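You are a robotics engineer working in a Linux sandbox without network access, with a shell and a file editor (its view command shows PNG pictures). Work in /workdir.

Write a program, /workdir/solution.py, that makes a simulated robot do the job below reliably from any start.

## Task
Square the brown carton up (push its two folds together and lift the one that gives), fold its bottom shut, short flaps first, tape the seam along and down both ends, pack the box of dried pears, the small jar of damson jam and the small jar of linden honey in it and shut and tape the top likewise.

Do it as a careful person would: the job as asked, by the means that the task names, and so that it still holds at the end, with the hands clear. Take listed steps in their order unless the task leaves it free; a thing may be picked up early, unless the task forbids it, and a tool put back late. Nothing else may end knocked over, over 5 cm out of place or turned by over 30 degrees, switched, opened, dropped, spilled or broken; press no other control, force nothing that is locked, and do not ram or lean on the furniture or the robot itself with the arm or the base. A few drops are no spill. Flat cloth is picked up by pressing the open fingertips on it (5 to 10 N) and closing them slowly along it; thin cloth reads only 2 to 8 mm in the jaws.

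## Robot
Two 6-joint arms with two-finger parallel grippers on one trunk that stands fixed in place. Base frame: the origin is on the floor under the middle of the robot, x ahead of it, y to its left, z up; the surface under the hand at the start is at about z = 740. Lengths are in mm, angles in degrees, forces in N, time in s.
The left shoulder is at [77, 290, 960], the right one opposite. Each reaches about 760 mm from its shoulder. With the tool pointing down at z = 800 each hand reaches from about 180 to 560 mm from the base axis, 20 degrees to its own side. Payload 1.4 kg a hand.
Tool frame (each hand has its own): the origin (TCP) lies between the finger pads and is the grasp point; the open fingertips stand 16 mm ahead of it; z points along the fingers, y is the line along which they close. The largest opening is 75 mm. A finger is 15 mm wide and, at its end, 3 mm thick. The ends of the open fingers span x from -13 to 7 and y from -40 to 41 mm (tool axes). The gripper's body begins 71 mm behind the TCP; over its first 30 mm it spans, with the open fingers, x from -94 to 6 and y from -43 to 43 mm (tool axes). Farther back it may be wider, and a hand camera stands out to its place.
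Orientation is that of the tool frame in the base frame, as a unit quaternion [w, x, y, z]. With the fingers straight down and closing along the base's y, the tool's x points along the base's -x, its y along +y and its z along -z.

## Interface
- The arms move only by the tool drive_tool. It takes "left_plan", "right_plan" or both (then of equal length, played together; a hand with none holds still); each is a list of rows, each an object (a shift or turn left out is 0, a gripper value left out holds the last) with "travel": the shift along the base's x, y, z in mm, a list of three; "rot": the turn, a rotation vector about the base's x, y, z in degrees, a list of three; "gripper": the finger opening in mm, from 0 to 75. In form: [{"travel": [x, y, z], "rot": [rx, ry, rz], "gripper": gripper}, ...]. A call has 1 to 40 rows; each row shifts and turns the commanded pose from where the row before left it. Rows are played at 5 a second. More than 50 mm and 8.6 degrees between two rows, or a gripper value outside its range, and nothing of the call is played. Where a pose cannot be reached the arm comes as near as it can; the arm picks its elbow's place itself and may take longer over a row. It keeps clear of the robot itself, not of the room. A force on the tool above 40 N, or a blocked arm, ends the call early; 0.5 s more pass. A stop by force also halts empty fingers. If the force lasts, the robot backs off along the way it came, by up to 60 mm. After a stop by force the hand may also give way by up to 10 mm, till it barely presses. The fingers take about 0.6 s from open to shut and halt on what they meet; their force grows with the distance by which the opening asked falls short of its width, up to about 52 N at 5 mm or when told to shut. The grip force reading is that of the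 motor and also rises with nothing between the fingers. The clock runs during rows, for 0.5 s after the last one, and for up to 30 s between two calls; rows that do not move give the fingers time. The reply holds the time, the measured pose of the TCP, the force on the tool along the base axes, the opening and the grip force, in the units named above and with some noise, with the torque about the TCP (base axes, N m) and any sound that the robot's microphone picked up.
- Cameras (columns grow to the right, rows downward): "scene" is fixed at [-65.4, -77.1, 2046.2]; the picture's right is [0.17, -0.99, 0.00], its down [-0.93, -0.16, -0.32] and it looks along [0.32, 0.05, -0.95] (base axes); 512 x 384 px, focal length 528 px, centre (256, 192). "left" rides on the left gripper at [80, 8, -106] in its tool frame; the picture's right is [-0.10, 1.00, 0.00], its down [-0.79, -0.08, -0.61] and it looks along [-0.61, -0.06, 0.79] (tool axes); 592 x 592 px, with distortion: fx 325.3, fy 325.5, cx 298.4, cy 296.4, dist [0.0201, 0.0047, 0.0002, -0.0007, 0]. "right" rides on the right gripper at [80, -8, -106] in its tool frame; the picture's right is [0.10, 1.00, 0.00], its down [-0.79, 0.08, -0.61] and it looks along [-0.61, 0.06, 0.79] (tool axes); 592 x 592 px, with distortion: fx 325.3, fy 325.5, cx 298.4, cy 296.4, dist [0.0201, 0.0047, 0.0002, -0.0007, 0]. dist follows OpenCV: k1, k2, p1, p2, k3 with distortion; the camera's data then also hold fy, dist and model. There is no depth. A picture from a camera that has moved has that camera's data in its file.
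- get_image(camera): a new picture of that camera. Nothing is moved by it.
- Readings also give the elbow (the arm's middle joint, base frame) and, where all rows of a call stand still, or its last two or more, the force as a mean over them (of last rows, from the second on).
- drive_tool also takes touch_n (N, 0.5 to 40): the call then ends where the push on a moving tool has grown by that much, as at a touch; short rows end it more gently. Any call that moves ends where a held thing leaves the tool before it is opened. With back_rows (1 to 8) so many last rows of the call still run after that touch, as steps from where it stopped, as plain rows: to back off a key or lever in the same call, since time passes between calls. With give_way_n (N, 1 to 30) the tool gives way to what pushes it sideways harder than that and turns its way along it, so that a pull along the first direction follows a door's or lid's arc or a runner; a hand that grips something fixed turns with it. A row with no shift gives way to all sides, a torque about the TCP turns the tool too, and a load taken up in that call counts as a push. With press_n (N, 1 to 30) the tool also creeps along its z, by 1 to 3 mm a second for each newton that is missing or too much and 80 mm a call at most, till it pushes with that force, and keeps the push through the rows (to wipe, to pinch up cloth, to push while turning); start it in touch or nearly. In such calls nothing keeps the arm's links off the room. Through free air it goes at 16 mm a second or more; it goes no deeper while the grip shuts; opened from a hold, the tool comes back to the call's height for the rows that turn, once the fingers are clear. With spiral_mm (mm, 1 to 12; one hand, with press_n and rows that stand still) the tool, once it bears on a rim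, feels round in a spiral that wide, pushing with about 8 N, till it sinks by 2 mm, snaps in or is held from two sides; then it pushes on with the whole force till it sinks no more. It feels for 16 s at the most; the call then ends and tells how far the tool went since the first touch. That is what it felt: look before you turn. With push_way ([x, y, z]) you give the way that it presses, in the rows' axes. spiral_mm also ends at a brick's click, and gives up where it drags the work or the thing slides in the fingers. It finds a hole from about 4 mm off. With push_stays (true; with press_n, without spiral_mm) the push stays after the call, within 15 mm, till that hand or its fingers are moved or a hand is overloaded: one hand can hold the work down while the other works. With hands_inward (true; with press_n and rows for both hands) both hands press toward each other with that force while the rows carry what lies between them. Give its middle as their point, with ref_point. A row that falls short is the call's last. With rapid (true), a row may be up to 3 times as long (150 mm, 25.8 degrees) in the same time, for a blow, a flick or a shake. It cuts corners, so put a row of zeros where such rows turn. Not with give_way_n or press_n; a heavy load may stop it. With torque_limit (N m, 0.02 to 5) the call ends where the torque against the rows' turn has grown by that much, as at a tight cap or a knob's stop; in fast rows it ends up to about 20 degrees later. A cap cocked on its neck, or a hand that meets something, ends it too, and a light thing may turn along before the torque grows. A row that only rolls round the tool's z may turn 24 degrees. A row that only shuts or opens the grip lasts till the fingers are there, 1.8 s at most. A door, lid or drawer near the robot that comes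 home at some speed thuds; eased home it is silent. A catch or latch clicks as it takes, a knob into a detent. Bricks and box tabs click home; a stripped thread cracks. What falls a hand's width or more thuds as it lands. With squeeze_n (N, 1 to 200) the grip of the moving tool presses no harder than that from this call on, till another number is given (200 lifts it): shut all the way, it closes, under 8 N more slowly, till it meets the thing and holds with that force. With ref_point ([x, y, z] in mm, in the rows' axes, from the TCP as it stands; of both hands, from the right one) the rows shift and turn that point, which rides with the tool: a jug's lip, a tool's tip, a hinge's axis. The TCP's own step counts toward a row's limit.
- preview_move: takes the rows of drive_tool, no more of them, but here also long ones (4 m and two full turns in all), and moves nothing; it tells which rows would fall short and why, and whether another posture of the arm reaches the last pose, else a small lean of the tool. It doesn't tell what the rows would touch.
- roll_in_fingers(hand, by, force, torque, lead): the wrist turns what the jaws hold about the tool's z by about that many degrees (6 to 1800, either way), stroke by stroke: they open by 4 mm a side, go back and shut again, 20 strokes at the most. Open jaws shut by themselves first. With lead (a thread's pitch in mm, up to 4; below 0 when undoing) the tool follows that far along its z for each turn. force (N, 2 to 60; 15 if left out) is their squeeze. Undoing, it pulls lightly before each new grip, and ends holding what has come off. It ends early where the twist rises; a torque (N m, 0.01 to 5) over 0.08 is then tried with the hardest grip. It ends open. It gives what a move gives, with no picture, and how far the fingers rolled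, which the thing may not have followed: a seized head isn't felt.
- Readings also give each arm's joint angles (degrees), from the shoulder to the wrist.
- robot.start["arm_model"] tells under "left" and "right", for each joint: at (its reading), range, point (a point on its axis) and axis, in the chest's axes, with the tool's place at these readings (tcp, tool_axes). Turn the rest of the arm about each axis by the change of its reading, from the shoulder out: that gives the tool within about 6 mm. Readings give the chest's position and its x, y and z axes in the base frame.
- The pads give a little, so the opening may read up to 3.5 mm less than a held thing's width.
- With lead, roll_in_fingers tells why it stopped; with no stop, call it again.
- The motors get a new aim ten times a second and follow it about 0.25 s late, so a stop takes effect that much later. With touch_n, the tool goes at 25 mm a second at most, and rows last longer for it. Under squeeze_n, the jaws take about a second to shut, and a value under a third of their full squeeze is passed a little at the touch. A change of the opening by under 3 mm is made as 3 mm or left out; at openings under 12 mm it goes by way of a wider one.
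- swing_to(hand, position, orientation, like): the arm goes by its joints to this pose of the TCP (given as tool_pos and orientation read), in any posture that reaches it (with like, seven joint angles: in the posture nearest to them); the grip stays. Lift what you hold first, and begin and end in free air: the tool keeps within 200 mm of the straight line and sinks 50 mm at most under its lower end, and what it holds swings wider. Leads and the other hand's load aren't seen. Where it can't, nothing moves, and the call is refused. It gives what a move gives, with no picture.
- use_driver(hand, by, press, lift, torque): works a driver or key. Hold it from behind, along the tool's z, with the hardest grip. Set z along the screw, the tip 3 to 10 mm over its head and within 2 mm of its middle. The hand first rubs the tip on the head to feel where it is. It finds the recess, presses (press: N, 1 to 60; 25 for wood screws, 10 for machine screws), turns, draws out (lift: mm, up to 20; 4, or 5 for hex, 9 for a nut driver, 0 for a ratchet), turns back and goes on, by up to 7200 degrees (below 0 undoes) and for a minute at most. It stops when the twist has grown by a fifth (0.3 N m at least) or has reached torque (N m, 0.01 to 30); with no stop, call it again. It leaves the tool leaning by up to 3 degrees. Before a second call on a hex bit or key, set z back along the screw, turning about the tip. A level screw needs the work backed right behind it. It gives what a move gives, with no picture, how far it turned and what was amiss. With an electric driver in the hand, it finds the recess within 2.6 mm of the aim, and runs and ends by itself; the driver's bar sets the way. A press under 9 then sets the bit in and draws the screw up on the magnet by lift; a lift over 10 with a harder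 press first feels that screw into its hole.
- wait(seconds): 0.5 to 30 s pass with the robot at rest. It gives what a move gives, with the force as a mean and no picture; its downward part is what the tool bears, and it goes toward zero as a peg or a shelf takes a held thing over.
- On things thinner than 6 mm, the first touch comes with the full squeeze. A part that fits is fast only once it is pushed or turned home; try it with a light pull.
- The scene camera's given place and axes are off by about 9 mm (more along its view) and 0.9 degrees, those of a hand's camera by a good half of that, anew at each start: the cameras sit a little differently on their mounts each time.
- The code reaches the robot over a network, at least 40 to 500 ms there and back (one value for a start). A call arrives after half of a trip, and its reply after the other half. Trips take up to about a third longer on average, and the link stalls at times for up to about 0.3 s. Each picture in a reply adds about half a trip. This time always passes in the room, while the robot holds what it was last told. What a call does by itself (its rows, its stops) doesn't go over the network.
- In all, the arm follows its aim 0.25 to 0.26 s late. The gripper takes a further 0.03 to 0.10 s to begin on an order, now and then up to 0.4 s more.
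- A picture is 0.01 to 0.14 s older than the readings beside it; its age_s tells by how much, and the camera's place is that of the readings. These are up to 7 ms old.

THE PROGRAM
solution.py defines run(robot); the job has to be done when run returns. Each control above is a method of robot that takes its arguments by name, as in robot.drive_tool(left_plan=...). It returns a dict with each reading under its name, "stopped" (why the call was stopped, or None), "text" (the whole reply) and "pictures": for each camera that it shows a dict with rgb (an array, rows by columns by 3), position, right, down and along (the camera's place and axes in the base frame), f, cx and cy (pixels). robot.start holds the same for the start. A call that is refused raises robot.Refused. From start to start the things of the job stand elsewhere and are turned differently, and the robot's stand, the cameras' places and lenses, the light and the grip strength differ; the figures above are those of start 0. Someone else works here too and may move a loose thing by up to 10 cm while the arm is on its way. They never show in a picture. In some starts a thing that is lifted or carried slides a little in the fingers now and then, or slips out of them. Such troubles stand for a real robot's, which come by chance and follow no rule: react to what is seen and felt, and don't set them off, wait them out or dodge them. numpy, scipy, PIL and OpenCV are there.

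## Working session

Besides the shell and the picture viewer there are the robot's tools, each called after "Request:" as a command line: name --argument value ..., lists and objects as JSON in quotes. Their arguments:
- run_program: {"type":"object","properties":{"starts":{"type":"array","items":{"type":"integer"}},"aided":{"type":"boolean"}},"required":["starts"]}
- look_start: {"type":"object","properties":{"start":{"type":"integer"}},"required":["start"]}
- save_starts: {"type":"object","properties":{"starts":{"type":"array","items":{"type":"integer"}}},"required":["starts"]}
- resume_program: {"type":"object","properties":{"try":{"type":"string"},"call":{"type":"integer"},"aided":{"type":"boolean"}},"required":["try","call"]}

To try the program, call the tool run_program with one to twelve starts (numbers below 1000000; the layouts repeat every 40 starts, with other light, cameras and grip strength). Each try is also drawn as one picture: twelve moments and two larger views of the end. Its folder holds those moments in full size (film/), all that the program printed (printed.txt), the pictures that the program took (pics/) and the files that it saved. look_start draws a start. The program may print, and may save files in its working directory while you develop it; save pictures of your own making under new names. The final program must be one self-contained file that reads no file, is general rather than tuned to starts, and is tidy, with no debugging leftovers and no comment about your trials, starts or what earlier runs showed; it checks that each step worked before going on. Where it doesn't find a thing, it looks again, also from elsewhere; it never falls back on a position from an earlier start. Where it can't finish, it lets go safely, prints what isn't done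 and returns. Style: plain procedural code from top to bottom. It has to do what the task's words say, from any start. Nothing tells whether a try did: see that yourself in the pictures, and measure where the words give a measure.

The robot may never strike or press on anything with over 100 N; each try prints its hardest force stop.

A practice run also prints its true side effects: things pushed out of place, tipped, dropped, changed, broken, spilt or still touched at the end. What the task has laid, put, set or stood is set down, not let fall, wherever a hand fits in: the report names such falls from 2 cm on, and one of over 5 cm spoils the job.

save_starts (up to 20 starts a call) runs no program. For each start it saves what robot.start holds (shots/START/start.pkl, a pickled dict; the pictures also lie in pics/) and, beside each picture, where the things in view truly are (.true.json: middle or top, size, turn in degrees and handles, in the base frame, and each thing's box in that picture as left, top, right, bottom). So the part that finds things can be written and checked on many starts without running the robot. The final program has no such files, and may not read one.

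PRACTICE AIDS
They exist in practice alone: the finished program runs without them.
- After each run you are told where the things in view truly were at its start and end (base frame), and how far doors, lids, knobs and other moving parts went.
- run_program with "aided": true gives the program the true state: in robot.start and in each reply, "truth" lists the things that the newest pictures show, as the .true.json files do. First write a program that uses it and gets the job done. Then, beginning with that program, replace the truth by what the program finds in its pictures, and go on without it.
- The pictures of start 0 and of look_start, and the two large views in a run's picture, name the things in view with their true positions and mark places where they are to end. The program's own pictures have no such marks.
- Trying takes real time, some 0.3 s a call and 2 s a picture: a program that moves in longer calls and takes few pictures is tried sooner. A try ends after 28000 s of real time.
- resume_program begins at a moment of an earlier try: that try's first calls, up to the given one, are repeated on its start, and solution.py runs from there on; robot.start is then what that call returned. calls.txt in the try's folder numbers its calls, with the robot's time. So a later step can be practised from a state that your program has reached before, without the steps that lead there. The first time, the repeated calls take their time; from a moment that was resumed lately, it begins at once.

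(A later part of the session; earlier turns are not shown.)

```bash
cd /workdir && cat dev/d.py
```

```text
# ---------------------------------------------------------------- looking round

SURVEY = [((300, 150, 985), (-15, 85, 0)), ((430, 190, 930), (0, 75, 25)), ((400, 150, 890), (-20, 40, 0)),
          ((450, 230, 960), (-45, 45, -90)), ((330, 200, 920), (-50, 55, -40)), ((440, 400, 970), (-55, 60, -20)),
          ((400, 300, 900), (-30, 35, 55)), ((330, 370, 990), (0, 83, 0))]
HEAVE = 4 * UP                                       # a light push, in N


def around(best, low, high, step=8):
    """Values between two limits, those nearest to the best one first."""
    return sorted(np.r_[np.arange(best, low - 1, -step), np.arange(best + step, high + 1, step)], key=lambda v: abs(v - best))


def outward(hand, point):
    """The level way from a hand's shoulder to a point."""
    return vec(point[0] - 60, point[1] - 300 * SIDE[hand], 0)


def first_fit(hand, options, need=6):
    """The first of some lists of waypoints that the hand reaches with room to spare, else the best of them."""
    best = None
    for option in options:
        spare = margin(hand, *option)
        if spare > need:
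            return option
        if best is None or spare > best[0]:
            best = (spare, option)
    if best is None or best[0] < -3:
        raise Trouble("the %s hand finds no way to its work" % hand)
    return best[1]


def raised(hand, w, height, grip=None):
    """The waypoint with the fingertips at a height at least, and leaned as far as the arm needs for that."""
    tip = w["p"] + w["R"] @ TIP
    across = np.cross(UP, outward(hand, tip))
    return first_fit(hand, ([at(vec(*tip[:2], max(height, tip[2])), turn(across, -lean) @ w["R"], grip)]
                            for lean in around(0, -25, 70, 5)))[0]


def over_to(hand, w, height):
    """Waypoints that go up to a height, across, and down to w."""
    up = raised(hand, ARM[hand]["goal"], height)
    return [up] + swing(hand, raised(hand, w, height, w["grip"]), up) + [w]


def crowded(one, other):
    """Whether two hands at these waypoints are close together."""
    return cdist(*(HAND @ w["R"].T + w["p"] for w in (one, other))).min() < 50


def travel(robot, height=TABLE + 220, exact=True, **goals):
    """Bring one or both hands to their goals by way of a height; where they would meet, the left one makes way."""
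    paths = {hand: over_to(hand, w, height) for hand, w in goals.items()}
    if len(paths) == 2 and any(crowded(*[path[:i][-1] for path in paths.values()]) for i in range(1, 16)):
        for hand, w in (("left", resting("left")), ("right", goals["right"]), ("left", goals["left"])):
            travel(robot, height, exact, **{hand: w})
        return
    for hand in goals:
        ARM[hand]["bias"] = np.zeros(6)
        if ARM[hand]["adrift"]:
            anchor(robot, hand)
    go(robot, **paths, speed=220, spin=42, exact=exact)


def resting(hand):
    return at(vec(300, 340 * SIDE[hand], TABLE + 240), tool(5 * SIDE[hand], 70))


def rest(robot, *hands):
    travel(robot, exact=False, **{hand: resting(hand) for hand in hands})


def viewing(hand, target, distance, slope, aside=0):
    """A waypoint from which the hand's camera looks down at a target; where the hand must roll, its fingers go outward."""
    heading, sight = bearing(outward(hand, target)) + aside, turn(Y, 24)
    return first_fit(hand, ([at(target, tool(heading, dip, -roll * SIDE[hand]) @ sight, 75, spot=vec(80, 0, -106) + far * sight[2])]
                            for dip in around(slope, 10, 85, 6) for roll in range(0, 106, 15)
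                            for far in (distance, distance + 50, distance - 50)))[0]


def look(robot, target, distance, slope, hands=None, aside=0, height=TABLE + 220):
    """Pictures of a target from the given hands, or else from those on its side while the other one rests."""
    goals = {} if hands else {hand: resting(hand) for hand in ARM}
    hands = hands or [hand for hand, s in SIDE.items() if target[1] * s > -170]
    for hand in hands:
        goals[hand] = viewing(hand, target + 40 * (len(hands) - 1) * SIDE[hand] * Y, distance, slope, aside)
    if len(hands) == 2 and crowded(*goals.values()):
        hands, goals["left"] = ["right"], resting("left")
    travel(robot, height, False, **goals)
    pause(robot, 0.7)
    return [take(robot, hand) for hand in hands]


def look_round(robot, swerve=0):
    """Pictures of the whole table from many postures of both arms."""
    views = []
    rest(robot, *ARM)
    for point, (heading, dip, roll) in SURVEY:
        go(robot, **{hand: swing(hand, at(vec(1, s, 1) * point, tool(heading * s + swerve, dip, roll * s), 0))
                     for hand, s in SIDE.items()}, speed=240, spin=42)
        pause(robot, 0.7)
        views += [take(robot, hand) for hand in ARM]
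    return views


def footprint(name, pose):
    """Discs (x, y, radius) that cover a thing on the table."""
    discs = {"gun": [(-130, -18, 28), (-80, -18, 28), (-30, -20, 35), (38, 8, 56), (120, -35, 45)],
             BOX: [(-30, 0, 30), (0, 0, 27), (30, 0, 30)]}.get(name, [(0, 0, 27)])
    return np.array([(*spot_of(pose, (x, y, 0))[:2], radius) for x, y, radius in discs])


def room_round(discs, but=None):
    """The least gap between some discs and the loose things that are known to be on the table."""
    others = np.vstack([footprint(name, ROOM[name]) for name in (*GOODS, "gun") if name != but and ROOM.get(name) is not None]
                       + [(0, 0, 0)])
    return (np.linalg.norm(discs[:, None, :2] - others[:, :2], axis=2) - discs[:, None, 2] - others[:, 2]).min()


def hand_room(w, but=None):
    """The least gap between the low parts of a hand at a waypoint and the loose things."""
    points = np.vstack(placed(gripper_solids(w["grip"] or 0) + [BOOM, MOTOR, (MOTOR[::2] + MOTOR[1::2]) / 2], w["p"], w["R"]))
    low = points[points[:, 2] < TABLE + 82]
    return room_round(low * vec(1, 1, 0) + 4 * UP, but) if len(low) else np.inf


def touch_table(robot, views):
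    """Put both hands' fingertips lightly on bare spots of the table; gives the joint angles there."""
    bare = cv2.erode(np.uint8(plan_view(views, "table", TABLE) > 0), np.ones((13, 13), np.uint8)) > 0
    goals, touches = {}, {}
    for hand, s in SIDE.items():
        spots = sorted(table_grid(TABLE)[::4, ::4][bare[::4, ::4]], key=lambda p: length(p - vec(400, 200 * s, TABLE)))
        options = ([at(p, tool(bearing(outward(hand, p)), 90), 0)] for p in spots if p[1] * s > 60 and inside_table(p, 25))
        goals[hand] = first_fit(hand, (option for option in options if hand_room(option[0]) > 20))[0]
    travel(robot, TABLE + 130, **{hand: moved(w, 20 * UP, 0) for hand, w in goals.items()})
    for depth in (0, 5, 10, 15, 20):
        if len(touches) < 2:
            go(robot, **{hand: moved(w, -depth * UP, push=-HEAVE) for hand, w in goals.items() if hand not in touches}, speed=30)
            pause(robot, 0.5)
            touches.update({hand: arm["q"] - arm["zero"] for hand, arm in ARM.items() if where(hand)[2] > TABLE - depth - 1})
    go(robot, **{hand: moved(w, 20 * UP) for hand, w in goals.items()})
    rest(robot, *ARM)
    return list(touches.items())


def find_all(views, points):
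    find_edges(views, points)
    ROOM["gun"], ROOM["flat"] = find_gun(views), find_flat(views)
    if ROOM["gun"] is None or ROOM["flat"] is None:
        return False
    ROOM.update({name: find_good(views, name) for name in GOODS})
    return all(ROOM[name] is not None for name in GOODS)


def recalibrate(robot, views, pairs, touches=()):
    points = calibrate(views, pairs, touches)
    if points is None:
        set_errors(np.zeros(30))
    pause(robot, 0.5)
    for hand, arm in ARM.items():
        arm["goal"] = at(where(hand), arm["R"])
    for view in views:
        view["place"], view["axes"] = camera_pose(view)
    return points is not None and find_all(views, points)


def survey(robot):
    """Learn the arms' errors, and find the table, the carton, the things to be packed and the tape gun."""
    views = []
    for swerve in (0, -15, 15):
        views = views[-16:] + look_round(robot, swerve)
        balance(views)
        pairs = matches(views)
        if recalibrate(robot, views, pairs) and recalibrate(robot, views, pairs, touch_table(robot, views)):
            ROOM["home"] = ROOM["gun"]
            ROOM["work"] = min(max(415, ROOM["near"] + 85), ROOM["back"] - 142)
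            return
    raise Trouble("the carton, the tape gun or a thing to be packed was not found")


# ---------------------------------------------------------------- picking and putting

def find(views, name, allowed=None):
    return find_gun(views) if name == "gun" else find_good(views, name, allowed)


def seek(robot, name):
    """Look for a thing that is not where it was, first round that place and then all over the table."""
    seen = find(look(robot, spot_of(ROOM[name]), 380, 55, ("right" if name == "gun" else "left",)), name)
    for target in (vec(400, 200, TABLE), vec(550, 50, TABLE), vec(330, -50, TABLE), vec(550, -400, TABLE)):
        if seen is None:
            seen = find(look(robot, target, 420, 43), name)
    if seen is None:
        raise Trouble("the %s was not found again" % name)
    ROOM[name] = seen


def backed(w, distance, grip=None):
    return moved(w, -distance * w["R"] @ UP, grip)


def grasp_at(pose, point, R, pad, opening=75):
    """A grasp that puts the tool's point `pad` on a point of a thing; the waypoint's spot is the thing's foot."""
    return at(spot_of(pose), R, opening, spot=pad + R.T @ (spot_of(pose) - spot_of(pose, point)))


def carried(grasp, pose, goal, lift=0, grip=None):
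    """The waypoint that puts a thing, taken at a pose with this grasp, at another pose."""
    return at(spot_of(goal, lift * UP), turn(UP, goal[2] - pose[2]) @ grasp["R"], grip, spot=grasp["spot"])


def choose_grasp(hand, name, grasps, spare=0):
    """The first grasp that the hand can reach clear of other things, or None."""
    for w in grasps:
        if min(margin(hand, w, backed(w, 60), moved(w, 25 * UP)) - 2, hand_room(w, name), hand_room(backed(w, 60, w["grip"]), name)) > 3 + spare:
            return w
    return None


def pick(robot, name, grasps):
    """Take hold of a thing after a last look at it; gives the grasp, or None if none is within reach."""
    hand, width, weight, squeeze = ("right", 21, 3.8, 200) if name == "gun" else ("left", 44, 1.3, 25 if GOODS[name][1] is LID else 12)
    for _ in range(7):
        planned = choose_grasp(hand, name, grasps(ROOM[name]))
        if planned is None:
            return None
        travel(robot, ROOM["clear"], **{hand: backed(planned, 60, 75)})
        seen = find([take(robot, hand)], name, near(ROOM[name], 130))
        if seen is None:
            seek(robot, name)
            continue
        ROOM[name] = seen
        w = min(grasps(seen), key=lambda w: length(turn_between(w["R"], planned["R"])) + length(w["p"] - planned["p"]))
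        if length(w["p"] - planned["p"]) > 12 or length(turn_between(w["R"], planned["R"])) > 8:
            continue
        go(robot, **{hand: backed(w, 30, w["grip"])}, speed=80, exact=True)
        go(robot, **{hand: w}, speed=50, exact=True)
        if abs(grip(robot, hand, 0, squeeze) - width) < 5:
            ARM[hand].update(load=(weight, w["spot"]), taken=w)
            ROOM.update(taken=name, held=(w["spot"], w["R"].T @ turn(UP, seen[2])))
            dbg_pick(name)
            return w
        grip(robot, hand, 75)
        go(robot, **{hand: backed(w, 60)}, speed=80)
    raise Trouble("the %s could not be taken hold of" % name)


def let_go(robot, hand, opening):
    w = moved(ARM[hand]["goal"], max(0, off_goal(hand)[2] - 4) * UP)
    ARM[hand]["load"], ROOM["taken"] = (0, TIP), None
    go(robot, **{hand: w})
    grip(robot, hand, opening)
    go(robot, **{hand: backed(w, 50)}, speed=70)


def loose_grasps(name, pose):
    """Ways to take one of the goods with the left hand, the steepest first."""
    ahead = bearing(outward("left", pose))
    if GOODS[name][1] is LID:
        return [grasp_at(pose, 66 * UP, tool(ahead + aside, dip), vec(-1, 0, 5))
                for dip in around(90, 26, 122) for aside in (0, 30, -30, 60, -60)]
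    return [grasp_at(pose, 47 * UP, tool(pose[2] + end, dip), vec(0, 0, 0)) for dip in around(90, 50, 122) for end in (0, 180)]


def packing_grasps(name, pose):
    """Grasps from straight above that leave the hand's body room between the open flaps."""
    if GOODS[name][1] is LID:
        return [grasp_at(pose, 66 * UP, tool(bearing(outward("left", pose)) + aside, 90), vec(-1, 0, 7)) for aside in around(0, -90, 90, 15)]
    return [grasp_at(pose, vec(-30 * end, 0, 44), tool(pose[2] + 90 - 90 * end, 90), TIP, 66) for end in (1, -1)]


def parked(name, pose, ready, spare=0):
    """Whether a thing is out of the way of the work and, if it is to be ready, can be taken for packing."""
    discs = footprint(name, pose)
    return ((discs[:, 1] - discs[:, 2]).min() > 198 + spare and room_round(discs, name) > 8 + spare
            and (not ready or choose_grasp("left", name, packing_grasps(name, pose), spare / 2) is not None))


def hinders_box(name, pose):
    """Whether a jar would stand close to the box while that cannot be taken where it is."""
    box = ROOM[BOX]
    return name != BOX and box is not None and length((pose - box)[:2]) < 175 and choose_grasp("left", BOX, loose_grasps(BOX, box)) is None


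def ways_to_park(name, grasp):
    """Waypoints that take a held thing to free places at the left; a narrow table's near end is kept for the box."""
    pose, first = ROOM[name], max(290, ROOM["near"] + 33)
    kept = 140 * (ROOM["left"] < 335 and name != BOX and ROOM[BOX] is not None)
    spots = sorted(block(np.arange(first + kept, 630, 8), np.arange(min(400, ROOM["left"] - 33), 230, -7), (0,)), key=lambda p: p[0] - p[1] / 5)
    wishes = (np.interp(ROOM["left"] - first, (-30, 100), (18, 45)), True), (18, True), (18, False)
    for (gap, ready), (x, y, _), aside in itertools.product(wishes, spots, around(0, -60, 60, 20)):
        goal = vec(x, y, pose[2] + bearing(outward("left", (x, y))) - bearing(outward("left", pose)) + aside)
        discs, down = footprint(name, goal), carried(grasp, pose, goal)
        if (inside_table(discs, 32).all() and room_round(discs, name) > gap and margin("left", down) > 4
                and min(hand_room(backed(down, far, 65), name) for far in (0, 50)) > 8 and parked(name, goal, ready, 10)
                and not (gap > 18 and hinders_box(name, goal))):
            course = np.linspace(pose, goal, 15)
            low = min(min(room_round(footprint(name, p), name), hand_room(carried(grasp, pose, p, 15, 46), name)) for p in course) > 20
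            yield [raised("left", carried(grasp, pose, p, 25 if low else 95), 0) for p in course[::7]] + [moved(down, 12 * UP)]


def pull_nearer(robot, name):
    """Draw the box nearer with a fingertip on its top, mostly along its length so that it does not tip."""
    seek(robot, name)
    pose = ROOM[name]
    ahead = outward("left", pose)
    along, across = (-np.sign(way @ ahead) * way for way in turn(UP, pose[2]).T[:2])

    def options():
        for end, far, aside in itertools.product((along, -along), (100, 60), (40, 20)):
            pull = far * (end * np.cos(np.radians(aside)) + across * np.sin(np.radians(aside)))
            top = spot_of(pose, 60 * UP) + 12 * end - 17 * across
            if pull @ unit(ahead) < -20 and min(room_round(footprint(name, pose + t * pull), name) for t in (0.3, 0.6, 1)) > 12:
                paths = ([at(top + shift, tool(bearing(ahead), dip, roll), 0) for shift in (15 * UP, 0 * UP, pull)]
                         for dip in range(70, 20, -7) for roll in (-90, 90))
                yield from (path for path in paths if min(hand_room(w, name) for w in path) > 8)

    above, on, end = first_fit("left", options())
    travel(robot, ROOM["clear"], left=above)
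    go(robot, left=[moved(on, push=-HEAVE), moved(end, push=-HEAVE), end, moved(end, 40 * UP)], speed=45)
    ROOM[name] = pose + end["p"] - on["p"]
    seek(robot, name)


def park(robot, name, ready=False):
    """Move one of the goods to the left, out of the way."""
    put_down = False
    for _ in range(8):
        if parked(name, ROOM[name], ready or not put_down) and (put_down or not hinders_box(name, ROOM[name])):
            return
        grasp = pick(robot, name, lambda pose: loose_grasps(name, pose))
        if grasp is None:
            if GOODS[name][1] is LID:
                break
            pull_nearer(robot, name)
            continue
        path = first_fit("left", ways_to_park(name, grasp), 4)
        go(robot, left=path, speed=100, exact=True)
        go(robot, left=moved(path[-1], -14 * UP), speed=30)
        let_go(robot, "left", 68)
        put_down = True
        foot = path[-1]["p"] + path[-1]["R"] @ grasp["spot"]
        ROOM[name] = vec(*foot[:2], ROOM[name][2] + turn_between(grasp["R"], path[-1]["R"])[2])
        seen = find([take(robot, "left")], name, near(foot, 60))
        if seen is None:
            seek(robot, name)
        else:
            ROOM[name] = seen
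    raise Trouble("the %s could not be moved out of the way" % name)


def make_room(robot):
    for name in sorted(GOODS, key=lambda name: length(outward("left", ROOM[name]))):
        park(robot, name)


# ---------------------------------------------------------------- squaring the carton up

def look_flat(robot):
    for aside in (0, 25, -25):
        seen = find_flat(look(robot, spot_of(ROOM["flat"]), 380, 43, aside=aside, height=TABLE + 130))
        if seen is not None:
            ROOM["flat"] = seen
            return seen
    raise Trouble("the flat carton was not found again")


def dragging(path, force):
    """The path with a push along it, to overcome friction."""
    return path[:1] + [dict(b, push=b["push"] + force * (b["p"] - a["p"]) / (length(b["p"] - a["p"]) + 0.5)) for a, b in zip(path, path[1:])]


def follow_paths(robot, paths, height):
    travel(robot, height, **{hand: path[0] for hand, path in paths.items()})
    go(robot, **{hand: path[1:] for hand, path in paths.items()}, speed=55, spin=15)


def steer(robot, course, left_tip, hands=tuple(ARM), press=4):
    """Lead the carton through a course of poses with the left fingertip on its top and the right one across from it."""
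    def options(s):
        for dip, inward, follow in itertools.product(around(74, 58, 98), (35, 55, 15), (1, 0.5)):
            path = dragging([at(spot_of(p, vec(s, s, 1) * left_tip), tool(follow * (p[2] - course[:, 2].mean()) - s * inward, dip), 0, -press * UP)
                             for p in course], 0.6 * press)
            yield [moved(path[0], 20 * UP, 0)] + path + [moved(path[-1]), moved(path[-1], 20 * UP)]

    follow_paths(robot, {hand: first_fit(hand, options(SIDE[hand])) for hand in hands}, TABLE + max(130, left_tip[2] + 40))


def lay_out(robot):
    """Slide the flat carton until it lies between the arms; gives its lowest wall's pose."""
    goal = vec(min(max(412, ROOM["near"] + 65), ROOM["back"] - 132), -105, -90)
    for attempt in range(7):
        pose = look_flat(robot)
        error = vec(*(goal - pose)[:2], wrap(goal[2] - pose[2]))
        if length(error[:2]) < 15 + 3 * attempt and abs(error[2]) < 4 + attempt:
            return vec(*spot_of(pose, -70 * X)[:2], pose[2])
        if length(outward("left", pose)) > 660:
            rest(robot, "left")
            steer(robot, np.linspace(pose, (*goal[:2], pose[2]), 7), 9 * UP, ("right",))
            continue
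        step = np.clip(error[2], -50, 50)
        course = np.linspace(pose, (*goal[:2], pose[2] + step), 7)
        for p in course[1:]:
            p[0] -= max(0, np.vstack(on_table(FLAT, p))[:, 0].max() - ROOM["back"] + 10)
        steer(robot, course, (115 * turn(UP, -pose[2] - step / 2) @ Y).clip((-115, -95, 9), (115, 95, 9)))
    raise Trouble("the flat carton could not be slid into place")


def fold_hands(pose, angle, force, holder="left", away=0, up=0, back=0):
    """One fingertip at the tube's fold on the table, the other at the fold across from it, lifted by an angle."""
    a = turn(UP, pose[2]) @ X * SIDE[holder]
    far = turn(UP, pose[2]) @ Y
    low = spot_of(pose) - 103 * a + 2 * UP
    high = spot_of(pose) + 100 * a + 2 * UP + 142 * (a * np.cos(np.radians(angle)) + UP * np.sin(np.radians(angle)))
    slope, lean = np.interp(angle, (60, 110), (1, 0.65)), np.interp(angle, (20, 100), (0, 0.2))
    return {holder: at(low - back * a + up * UP, frame(a - slope * UP, -far), 0, force * a - 3.5 * UP * (up == 0)),
            "right" if holder == "left" else "left":
                at(high + away * a + up * UP, frame(0.18 * a - UP + lean * far, -far), 0, force * unit(low - high))}


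def both(robot, *steps, **how):
    return go(robot, **{hand: [step[hand] for step in steps] for hand in ARM}, **how)


def square_up(robot):
    """Push the flat carton's folds together and lift one, on past square, so that it springs back to square."""
    for _ in range(8):
        pose, corner = look_lying(robot) if "carton" in ROOM else (None, 2)
        if 76 < corner < 100:
            return pose
        if corner < 20:
            pose = ROOM["carton"] = lay_out(robot)
        holder, start = ("left", corner) if corner < 90 else ("right", 180 - corner)
        pose = vec(*spot_of(pose, -10 * SIDE[holder] * X)[:2], pose[2])
        travel(robot, TABLE + (130 if corner < 10 else 200), **fold_hands(pose, start - 2, 0, holder, 28, 12))
        both(robot, fold_hands(pose, start - 2, 0, holder, 22), fold_hands(pose, start - 2, 0, holder, -3), speed=30)
        if corner < 20:
            both(robot, *[fold_hands(pose, angle, force) for angle, force in
                          ((0, 6), (6, 6), (7, 24), (7, 24), (7, 24), (12, 19), (20, 12), (30, 7), (42, 4))], speed=30)
        if length(where("left") - where("right")) > 332:
            both(robot, fold_hands(pose, 3, 4), fold_hands(pose, 0, 0), fold_hands(pose, 0, 0, away=20, up=5, back=20), speed=40)
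        else:
            angles = np.linspace(max(start, 50), 134, 8)
            both(robot, *[fold_hands(pose, angle, 2, holder) for angle in angles], speed=45)
            pause(robot, 5)
            both(robot, *[fold_hands(pose, angle, 0, holder) for angle in np.linspace(134, 78, 5)],
                 fold_hands(pose, 78, 0, holder, 35, 10, 35), speed=45)
    raise Trouble("the carton could not be squared up")


def look_lying(robot):
    """The pose of the lying tube and the angle between its walls."""
    guess = ROOM["carton"]
    for aside in (0, 20, -20):
        seen = find_lying(look(robot, spot_of(guess, 50 * UP), 400, 42, aside=aside), guess, (85, 10))
        if seen:
            ROOM["carton"] = seen[0]
            return seen
    raise Trouble("the carton was not found again")
```

```bash
cd /workdir && cat dev/e.py dev/g.py dev/h.py dev/x.py
```

```text
# ---------------------------------------------------------------- standing the carton up and folding its flaps

HINGE = {False: 171.0, True: 105.0}                  # height of the upper long flaps' folds: bottom up, upright
OPEN, CREASED, FOLDED, SHUT = (0, 0, 0, 0), (0, 25, 0, 25), (50, 88, 50, 88), (90, 90, 90, 90)
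ALONG = {1: -52, -1: 30}                             # where along the seam the hands hold the left and right long flap shut


def work_pose():
    """Where the carton stands to be folded and taped: its seam points at the left shoulder."""
    return vec(ROOM["work"], -70, -55)


def stand_up(robot):
    """Pinch the upper bottom flap of the lying tube, lift it onto its far edge and ease it down on its top flaps."""
    pose, goal = square_up(robot), work_pose()
    start, end = spot_of(pose, 121 * Y), spot_of(goal, -73 * Y)

    def arc(tilt, way, dip, lift=0, depth=12, opening=None):
        A = turn(UP, 90 + np.interp(way, (0.3, 1), (pose[2], goal[2])))
        tip = (1 - way) * start + way * end + A @ turn(Y, tilt) @ vec(depth - 241, 0, 145.5) + lift * UP
        return at(tip, A @ turn(Y, dip) @ frame(X, -Y), opening)

    path = first_fit("right", ([arc(0, 0, dip, 8, -14, 60), arc(0, 0, dip), arc(15, 0.03, dip), arc(30, 0.15, max(dip, 40))]
                               for dip in (35, 42, 49)), 3)
    travel(robot, right=path[0], left=resting("left"))
    go(robot, right=path[1], speed=50, exact=True)
    if grip(robot, "right", 0, 30) < 0.9:
        raise Trouble("the upper flap was not taken hold of")
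    go(robot, right=path[2:] + [arc(45, 0.35, 49), arc(56, 0.6, 55, 7), arc(56, 1, 56, 7)], speed=60, spin=20)
    go(robot, right=arc(56, 1, 56, -3), speed=20)
    grip(robot, "right", 13)
    go(robot, right=[arc(tilt, 1, dip, 0, 20) for tilt, dip in ((56, 56), (68, 62), (79, 67), (90, 70))], speed=45)
    grip(robot, "right", 40)
    go(robot, right=backed(ARM["right"]["goal"], 50), speed=60)
    dbg('stood')
    look_standing(robot, False, OPEN, goal)


def look_standing(robot, upright, flaps, guess=None):
    """The pose of the standing carton; the views are kept for further checks."""
    guess = ROOM["carton"] if guess is None else guess
    for aside in (-20, 0, 20):
        ROOM["views"] = look(robot, spot_of(guess, 0.8 * HINGE[upright] * UP), 420, 56, None, aside, TABLE + HINGE[upright] + 100)
        seen = find_standing(ROOM["views"], guess, flaps, upright)
        if seen is not None:
            ROOM["carton"] = seen
            return seen
    raise Trouble("the carton was not found again")


def shift_carton(robot, upright, flaps, goal, slack=0):
    """Slide the open carton by its right long flap until it stands at a goal; gives its pose."""
    pose, top = look_standing(robot, upright, flaps), HINGE[upright] + 70
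    for attempt in range(5):
        error = vec(*(goal - pose)[:2], wrap(goal[2] - pose[2], 180))
        if length(error[:2]) < 13 + slack + 3 * attempt and abs(error[2]) < 4 + slack + attempt:
            return goal - error
        path = first_fit("right", ([at(spot_of(p, (20, -72, top - 24)), tool(p[2] + 180, dip)) for p in np.linspace(goal - error, goal, 6)]
                                   for dip in around(90, 50, 114)), 12)
        travel(robot, TABLE + top + 30, right=moved(path[0], 40 * UP, 50), left=resting("left"))
        go(robot, right=path[0], speed=60, exact=True)
        grip(robot, "right", 0)
        go(robot, right=dragging(path, upright) + path[-1:], speed=60, spin=20)
        dbg('shifted')
        grip(robot, "right", 40)
        go(robot, right=moved(path[-1], 40 * UP), speed=80)
        pose = look_standing(robot, upright, flaps, goal)
    raise Trouble("the carton could not be slid into place")


def shove_round(robot, course, left_tip):
    """Turn the carton with a finger on either of two opposite walls; it can follow the course only across these walls."""
    face = np.trunc(left_tip / (100, 70, 999))
    outs = [turn(UP, p[2]) @ face for p in course]
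    for i, out in enumerate(outs[1:]):
        course[i + 1, :2] = course[i, :2] + 0.3 * out[:2] * ((course[-1] - course[i]) @ out)

    def options(hand):
        s = SIDE[hand]
        spots = [spot_of(p, vec(s, s, 1) * (left_tip + 12 * face)) for p in course]
        for lean, aside in itertools.product(around(0, -16, 40), (40, 25, 10, 0)):
            path = [at(spot, turn(np.cross(outward(hand, spot), UP), lean) @ tool(0.75 * wrap(bearing(out) - 90) + s * aside, 90),
                       0, -2.5 * s * out, -22 * UP) for spot, out in zip(spots, outs)]
            before, after = moved(path[0], 20 * s * outs[0]), moved(path[-1], 15 * s * outs[-1])
            yield [moved(before, 55 * UP, 0), before] + path + [moved(path[-1]), after, moved(after, 55 * UP)]

    follow_paths(robot, {hand: first_fit(hand, options(hand)) for hand in ARM}, TABLE + left_tip[2] + 40)


def turn_carton(robot, upright, goal):
    """Turn and slide the shut carton until it stands at a goal: by its top while it is empty, else by its walls."""
    pose, top = look_standing(robot, upright, SHUT), HINGE[upright] + BOARD
    for attempt in range(11):
        away, angle = length((goal - pose)[:2]), goal[2] - pose[2]
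        if away < 15 + 2 * attempt and abs(angle) < 4 + attempt:
            return pose
        way, by_walls = np.copysign(1, angle), upright and away < 40 and abs(angle) > 4 + attempt
        holds = ((-66 * way, 74), (104, 42 * way)) if by_walls else ((-80, 53), (80, 53))
        tips = [vec(s * along, s * aside, top) for along, aside in holds for s in (1, -1)]
        # The arms keep clear of each other while the left fingertip stays within 62 degrees of the carton's left.
        room, tip = max(((wrap(62 - way * (bearing(tip) + pose[2] - 90) + 53) - 53, tip) for tip in tips), key=lambda option: option[0])
        step = 0 if upright and not by_walls else way * min(abs(angle), room, 70)
        course = np.linspace(pose, (*goal[:2], pose[2] + step), 7)
        if by_walls:
            shove_round(robot, course, tip)
        else:
            steer(robot, course, tip if step else (90 * turn(UP, -pose[2]) @ Y).clip((-80, -53, top), (80, 53, top)), press=5 + 4 * upright)
        pose = look_standing(robot, upright, SHUT, course[-1])
    raise Trouble("the carton could not be turned")


def crease_short(robot, pose, hinge, end):
    """Bend a short flap in a pinch, as a push on a new fold would shove or flatten the carton."""
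    def pinch(angle, reach=44, opening=None, force=0):
        F = turn(UP, pose[2]) @ turn(Y, -end * angle)
        return at(spot_of(pose, (100 * end, -6, hinge - 4)) + F @ vec(2 * end, 0, reach), F @ tool(90, 64), opening, -force * UP)

    travel(robot, TABLE + hinge + 105, right=pinch(0, 95, 45), left=resting("left"))
    go(robot, right=pinch(0), speed=60, exact=True)
    if grip(robot, "right", 0) < 0.9:
        raise Trouble("a short flap was not taken hold of")
    dbg('pinched',ARM['right']['gap'])
    go(robot, right=[pinch(angle, force=3) for angle in (8, 22, 38, 54)], spin=16)
    pause(robot, 4)
    go(robot, right=[pinch(42), pinch(30)], spin=16)
    grip(robot, "right", 25)
    go(robot, right=pinch(25, 100), speed=70)


def on_short(pose, hinge, end, angle, reach=55, force=0):
    """A fingertip on the outside of the near (-1) or far (1) short flap."""
    F = turn(UP, pose[2]) @ turn(Y, -end * angle)
    more = np.clip(angle / 70, 0, 1)
    R = tool(pose[2] + 112 + 26 * more, 33 + 7 * more, 65 + 37 * more) if end > 0 else tool(pose[2], 38 + 12 * max(more, hinge == HINGE[True]))
    return at(spot_of(pose, (100 * end, -8 - 8 * end, hinge - 4)) + F @ vec(7 * end, 0, reach), R, 0 if end > 0 else 72, -end * force * F @ X)


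def on_long(pose, hinge, side, along, angle, force=0, reach=None):
    """A fingertip on the outside of the left (1) or right (-1) long flap."""
    F = turn(UP, pose[2]) @ turn(X, side * angle)
    R = tool(pose[2] - 28, 54 if hinge == HINGE[True] else 38, -20) if side > 0 else tool(pose[2] + 90, 82 - max(angle, 0) / 5, 90)
    tip = vec(0, 8 * side, reach or np.interp(angle, (50, 90), (56, 50)))
    return at(spot_of(pose, (along, 70 * side, hinge)) + F @ tip, R, 0, -side * force * F @ Y)


def astride(pose, hinge, angle, opening, up, inside, force=0, along=-68):
    """The left fingers either side of the left long flap, the inner one on the near short flap."""
    F = turn(UP, pose[2]) @ turn(X, angle)
    return at(spot_of(pose, (along, 70, hinge)) + F @ vec(0, -inside, up), F @ tool(0, 24), opening, -force * UP, (0, -opening / 2, 16))


def against(holder, w):
    """A step in which one hand pushes while the other holds the carton against it."""
    held = ARM[holder]["goal"]
    return {hand: moved(held, push=held["push"] * UP - 0.8 * w["push"] * (X + Y)) if hand == holder else w for hand in ARM}


def push_long(robot, pose, hinge, side, along, angle, end):
    """Push a long flap on from an angle, never far ahead of where it has got to, and the harder the more it lags."""
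    hand, holder = tuple(ARM)[::side]
    force = 2
    for _ in range(16):
        aim = min(angle + 14, end + 8)
        both(robot, against(holder, on_long(pose, hinge, side, along, aim, force)), speed=40)
        _, out, up = turn(UP, -pose[2]) @ (where(hand) - spot_of(pose, (0, 70 * side, hinge)))
        reached = bearing((up, -side * out)) + 8
        if reached > end:
            dbg('pushed',round(force,1))
            return
        angle, force = max(angle, reached), np.clip(force + 0.2 * (aim - reached), 0, 12)
    raise Trouble("a long flap did not fold")


def fold_shorts(robot, pose, hinge):
    """Fold both short flaps in, and bend the left long flap over their edges in a pinch, to keep them down."""
    def shorts(*how):
        return {"left": on_short(pose, hinge, -1, *how), "right": on_short(pose, hinge, 1, *how)}

    travel(robot, TABLE + hinge + 100, **shorts(-20, 58))
    both(robot, *[shorts(angle, 55, force) for angle, force in ((-3, 0), (20, 0), (45, 3), (80, 4), (110, 4))], speed=40)
    dbg('shorts')
    pause(robot, 3)
    both(robot, shorts(97, 48, 3), speed=40)
    go(robot, left=[on_short(pose, hinge, -1, 60), on_short(pose, hinge, -1, 25, 85), astride(pose, hinge, 0, 50, 90, 14)], speed=80)
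    go(robot, left=astride(pose, hinge, 0, 50, 50, 14), speed=60, exact=True)
    go(robot, left=[astride(pose, hinge, *step) for step in ((10, 50, 25, 13), (12, 50, -2, 14, 3), (25, 30, 2, 10, 3), (35, 10, 4, 4, 3),
                                                           (42, 0, 7, 0, 3), (48, 0, 8, 0, 4))], speed=30, spin=12)
    dbg('rolled')
    if ARM["left"]["gap"] < 0.9:
        raise Trouble("the left long flap was not taken hold of")
    pause(robot, 3)


def shut_right(robot, pose, hinge, pinched):
    """Let go of the far short flap and push the right long flap shut, at first across from the left hand if that pinches."""
    go(robot, right=[on_short(pose, hinge, 1, 70, 48), on_short(pose, hinge, 1, 10, 70)], speed=60)
    travel(robot, TABLE + hinge + 100, right=on_long(pose, hinge, -1, -35 if pinched else ALONG[-1], -20))
    dbg('beside')
    if pinched:
        go(robot, left=astride(pose, hinge, 40, 0, 8, 0, 5), spin=12)
        push_long(robot, pose, hinge, -1, -35, -8, 58)
        go(robot, right=[on_long(pose, hinge, -1, *step) for step in ((-35, 50), (-35, 12), (ALONG[-1], 12))], speed=50)
    push_long(robot, pose, hinge, -1, ALONG[-1], 30 if pinched else -8, 82)
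    both(robot, against("left", on_long(pose, hinge, -1, ALONG[-1], 94, 10)), speed=40)
    dbg('right shut')


def fold_flaps(robot, pose, upright, right, left):
    """Press all four flaps shut for a while, going on from the angles that the right and the left long flap have."""
    hinge = HINGE[upright]
    if right > 40 or left > 16:
        path = [on_long(pose, hinge, -1, ALONG[-1], angle, force) if right > 40 else on_short(pose, hinge, 1, angle, 48, force / 3)
                for angle, force in ((20, 0), (50, 0), (75, 4), (95, 10))]
        travel(robot, TABLE + hinge + 100, right=path[0], left=resting("left"))
        go(robot, right=path, speed=40)
    else:
        fold_shorts(robot, pose, hinge)
        # A taped bottom holds the carton askew, so that the right flap gets past the short ones only once they lie flat.
        if not upright:
            shut_right(robot, pose, hinge, True)
        go(robot, left=astride(pose, hinge, 29, 0, 11, 0), spin=15)
        grip(robot, "left", 24)
        go(robot, left=[astride(pose, hinge, 26, 24, up, 10) for up in (14, 100)], speed=60)
        right, left = 0 if upright else 90, 22
    outside = [on_long(pose, hinge, 1, ALONG[1], left - 22, 0, reach) for reach in (92, 56)]
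    travel(robot, TABLE + hinge + 88, False, left=outside[0])
    go(robot, left=outside[1], speed=60)
    dbg('out')
    push_long(robot, pose, hinge, 1, ALONG[1], left - 2, 82)
    both(robot, against("right", on_long(pose, hinge, 1, ALONG[1], 92, 9 if right > 40 else 15)), speed=40)
    dbg('left shut')
    if right <= 40:
        shut_right(robot, pose, hinge, False)
    pause(robot, 6)
    go(robot, **{hand: [on_long(pose, hinge, s, ALONG[s], angle) for angle in (85, 55, 20)] for hand, s in SIDE.items()}, speed=45)


def fold(robot, upright):
    """Fold the flaps that are on top, the short ones first, so that they stay more than half shut."""
    for end in (1, -1):
        if ("creased", upright, end) not in ROOM:
            crease_short(robot, shift_carton(robot, upright, OPEN, work_pose(), 25), HINGE[upright], end)
            ROOM["creased", upright, end] = True
    if ("begun", upright) not in ROOM:
        pose = shift_carton(robot, upright, CREASED, work_pose())
        ROOM["begun", upright] = True
        fold_flaps(robot, pose, upright, 0, 0)
    for _ in range(3):
        pose = look_standing(robot, upright, FOLDED)
        angles = flap_angles(ROOM["views"], pose, HINGE[upright])
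        dbg('flaps',angles)
        if min(angles) > 40:
            return
        fold_flaps(robot, shift_carton(robot, upright, CREASED, work_pose()) if angles[0] < 12 else pose, upright, *angles)
    raise Trouble("the long flaps do not stay folded")


# ---------------------------------------------------------------- turning the carton over and packing it

def tumble(robot, pose, turns):
    """Lift the carton by a fingertip on each end, a little off its middle, ease it through a quarter turn and set it down."""
    ahead, start, high, end = (24, 108, 158, 96) if turns == 2 else (-2 * turns, 73, 127, 84)
    # The fingertips' gap to the carton, their height, their roll together and against each other, and their push.
    steps = ((22, start, -27, 0, 0), (6, start, -27, 0, 0), (0, start, -27, 0, 2), (0, start, -27, 0, 7), (0, high, -27, 0, 7),
             (0, high, 27, 0, 7), (0, high, 12, 20, 7), (0, high, 12, -20, 7), (0, high, 12, 20, 7), (0, high - 8, 20, 0, 7),
             (0, end + 8, 27, 0, 7), (0, end - 2, 27, 0, 5), (0, end - 2, 27, 0, 0), (28, end + 4, 27, 0, 0), (28, 205, 0, 0, 0))

    def options(hand):
        s = SIDE[hand]
        inward = s * turn(UP, pose[2]) @ X
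        for aside, dip in sorted(itertools.product(range(0, 31, 6), range(12, 33, 4)), key=length):
            path = [at(spot_of(pose, (0, ahead, height)) - (104 + away) * inward,
                       tool(bearing(inward) + s * aside, dip, s * (np.sign(turns) * roll - 70) + rub), 0, force * inward)
                    for away, height, roll, rub, force in steps]
            if min(map(hand_room, path)) > 8 and min((HAND @ w["R"].T + w["p"])[:, 2].min() for w in path) > TABLE + 10:
                yield path

    follow_paths(robot, {hand: first_fit(hand, options(hand)) for hand in ARM}, TABLE + HINGE[False] + 40)


def turn_over(robot):
    """Turn the bottom-up carton upright in two quarter turns."""
    if "tumbling" not in ROOM:
        ROOM["tumbling"] = turn_carton(robot, False, vec(ROOM["work"] - 12, -70, -94))
    for aside in (-20, -20, -20, 0, 20, 0, -20):
        seen = find_tumbled(look(robot, spot_of(ROOM["carton"], 90 * UP), 440, 50, None, aside, TABLE + 230), ROOM["carton"])
        if seen:
            ROOM["carton"], turns = seen
            dbg('turns',turns)
            if not turns:
                return
            tumble(robot, *seen)
    raise Trouble("the carton did not come upright")


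def put_in(robot, pose, name, end):
    """Stand one of the goods on the carton's floor: a jar at either end (-1, 1), or the box across the middle (0)."""
    def inside(height, along=62):
        return at(spot_of(pose, (along * end, 0 if end else -8, 2 * BOARD + height)), tool(pose[2] + 90 + 90 * end, 90), spot=grasp["spot"])

    rest(robot, "right")
    park(robot, name, True)
    grasp = pick(robot, name, lambda place: packing_grasps(name, place))
    if grasp is None:
        raise Trouble("the %s is out of reach" % name)
    high = TABLE + HINGE[True] + 155
    go(robot, left=raised("left", grasp, TABLE + 130), speed=100)
    go(robot, left=over_to("left", raised("left", inside(0, 38), high - 5), high), speed=120, exact=True)
    for w in (raised("left", inside(125, 42), 0), inside(72), inside(40), inside(15)):
        go(robot, left=[w, w], speed=45)
        if off_goal("left")[2] > 14:
            raise Trouble("the %s met something on its way into the carton" % name)
        go(robot, left=w, exact=True)
    go(robot, left=inside(-3), speed=25)
    dbg('down')
    let_go(robot, "left", 56)
    go(robot, left=raised("left", inside(135), 0), speed=80)


def lies_inside(robot, pose, name):
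    """Whether a look from above shows one of the goods in the carton."""
    def within(grid):
        return (np.abs((grid - spot_of(pose)) @ turn(UP, pose[2]))[..., :2] < (95, 65)).all(-1)

    seen = find_good(look(robot, spot_of(pose, 60 * UP), 340, 82, ("left",)), name, within)
    dbg_inside(name,seen)
    return seen is not None and within(spot_of(seen))


def pack(robot, name, end):
    ROOM["clear"] = TABLE + HINGE[True] + 100
    pose = shift_carton(robot, True, OPEN, vec(ROOM["work"], 20, -126), 8 * abs(end))
    if ("carried", name) not in ROOM or not lies_inside(robot, pose, name):
        ROOM["carried", name] = True
        put_in(robot, pose, name, end)
        if not lies_inside(robot, pose, name):
            raise Trouble("the %s is not seen in the carton" % name)
    ROOM[name] = None


# ---------------------------------------------------------------- the job

def free_hands(robot):
    """Let go of the carton, put back what a hand carries, and draw both hands back."""
    for k, hand in enumerate(sorted(ARM, key=lambda hand: ARM[hand]["load"][0]) * 2):
        arm, aside = ARM[hand], 30 * (k > 1) * SIDE[hand] * Y
        if k > 1 and length(where(hand, 0 * UP) - resting(hand)["p"]) < 30:
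            continue
        try:
            pause(robot, 0.5)
            start_afresh(robot, hand)
            if arm["load"][0] and arm["gap"] > 12:
                go(robot, **{hand: first_fit(hand, ([moved(backed(arm["goal"], far), 15 * UP)] for far in (130, 80, 30, 0)))}, speed=60)
                travel(robot, TABLE + (250 if hand == "left" else 150), False, **{hand: raised(hand, moved(arm["taken"], 110 * UP), 0)})
                go(robot, **{hand: moved(arm["taken"])}, speed=28)
                let_go(robot, hand, 60)
            elif not arm["load"][0] and where(hand)[2] < TABLE + 260:
                grip(robot, hand, min(arm["gap"] + 20, 75))
                go(robot, **{hand: first_fit(hand, ([moved(backed(arm["goal"], far), aside)] for far in (45, 25, 0)))}, speed=60)
            arm["load"] = (0, TIP)
            travel(robot, TABLE + 270, False, **{hand: resting(hand)})
        except (Trouble, robot.Refused) as trouble:
            print("The %s hand could not be drawn back: %s." % (hand, trouble))


def tidy_up(robot):
    move_gun(robot, ROOM["home"])
    rest(robot, *ARM)


STEPS = [("finding the things", survey),
         ("making room", make_room),
         ("squaring the carton up", stand_up),
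         ("folding the bottom", fold, False),
         ("taping one half of the bottom", tape, False, False),
         ("taping the other half of the bottom", tape, False, True),
         ("turning the carton over", turn_over),
         *[("packing the " + name, pack, name, end) for name, end in zip(GOODS, (0, -1, 1))],
         ("folding the top", fold, True),
         ("taping one half of the top", tape, True, False),
         ("taping the other half of the top", tape, True, True),
         ("putting the tape gun back", tidy_up)]


def carry_out(robot, title, step, *details):
    """Do a step, and begin it anew after a mishap; gives whether it worked."""
    for _ in range(3):
        try:
            step(robot, *details)
            return True
        except (Trouble, robot.Refused) as trouble:
            print("Trouble in %s: %s." % (title, trouble))
            dbg_trouble()
            free_hands(robot)
            if any(arm["load"][0] for arm in ARM.values()):
                break
    return False


def run(robot):
    note(robot.start)
    for hand in ARM:
        start_afresh(robot, hand)
    for done, step in enumerate(STEPS):
        if not carry_out(robot, *step):
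            print("Not done: %s." % ", ".join(title for title, *_ in STEPS[done:]))
            return
    print("The carton is packed, shut and taped.")
LAST=99
def dbg_fit(kind,x,share):
    if DRY: return
    t=''
    if TR and kind=='standing':
        p,c,f,up=true_standing(TR);e=x[:3]-p;e[2]=wrap(e[2],180);t='err %s'%e
    print(ROBOT[0].n,kind,x[:4].round().astype(int),'%.2f'%share,t,tr() if kind=='lying' or share<0.9 else '')
def truth_of(name): return next((t for n,t in TR.items() if n.endswith(name)),None)
def dbg_pick(name):
    t=truth_of(name)
    if t: print(ROBOT[0].n,'pick',name[-5:],ROOM[name].round(),'err',ROOM[name][:2]-t['centre'][:2])
def dbg_inside(name,seen):
    t=truth_of(name)
    if t: p=true_standing(TR)[0];print(ROBOT[0].n,'inside',name[-5:],seen,turn(UP,-p[2])@(t['centre']-spot_of(p)),t.get('tilt'))
def dbg_trouble():
    dbg(' '.join('%s line %d'%(f.name,f.lineno) for f in traceback.extract_tb(sys.exc_info()[2])[1:5]))
def main(robot):
    k=resumed(robot);first=int(k['name'][1:])+1 if k and k['name'][0]=='m' else 0
    if k and not first: ROOM['carton']=k['pose'];first={'q':2,'u4':3,'w':4,'y':5}[k['name']]
    if DRY: FP=[vec(412,-105,-90),vec(420,-120,-128),vec(535,-315,-128)];globals().update(find_flat=lambda v:FP.pop() if FP[1:] else FP[0],find_standing=lambda v,g,f,u:g,find_lying=lambda v,g,c:(g,88),lies_inside=lambda r,p,n:look(r,spot_of(p,60*UP),340,82,("left",)),find_tumbled=lambda v,g,T=[0,1,2]:(g,T.pop()),tape_seen=lambda v,p,h,a:np.full(8,abs(p[2]+60)<15),flap_angles=lambda *a:(52,52))
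    for i in range(first,min(LAST+1,len(STEPS))):
        if not carry_out(robot,*STEPS[i]): print('FAILED',STEPS[i][0]);return
        if i==0: print({k:round(ROOM[k]) for k in('near','left','right','back','work')},ROOM['gun'])
        mark(robot,'m%d'%i)
    print('ALL DONE')
```

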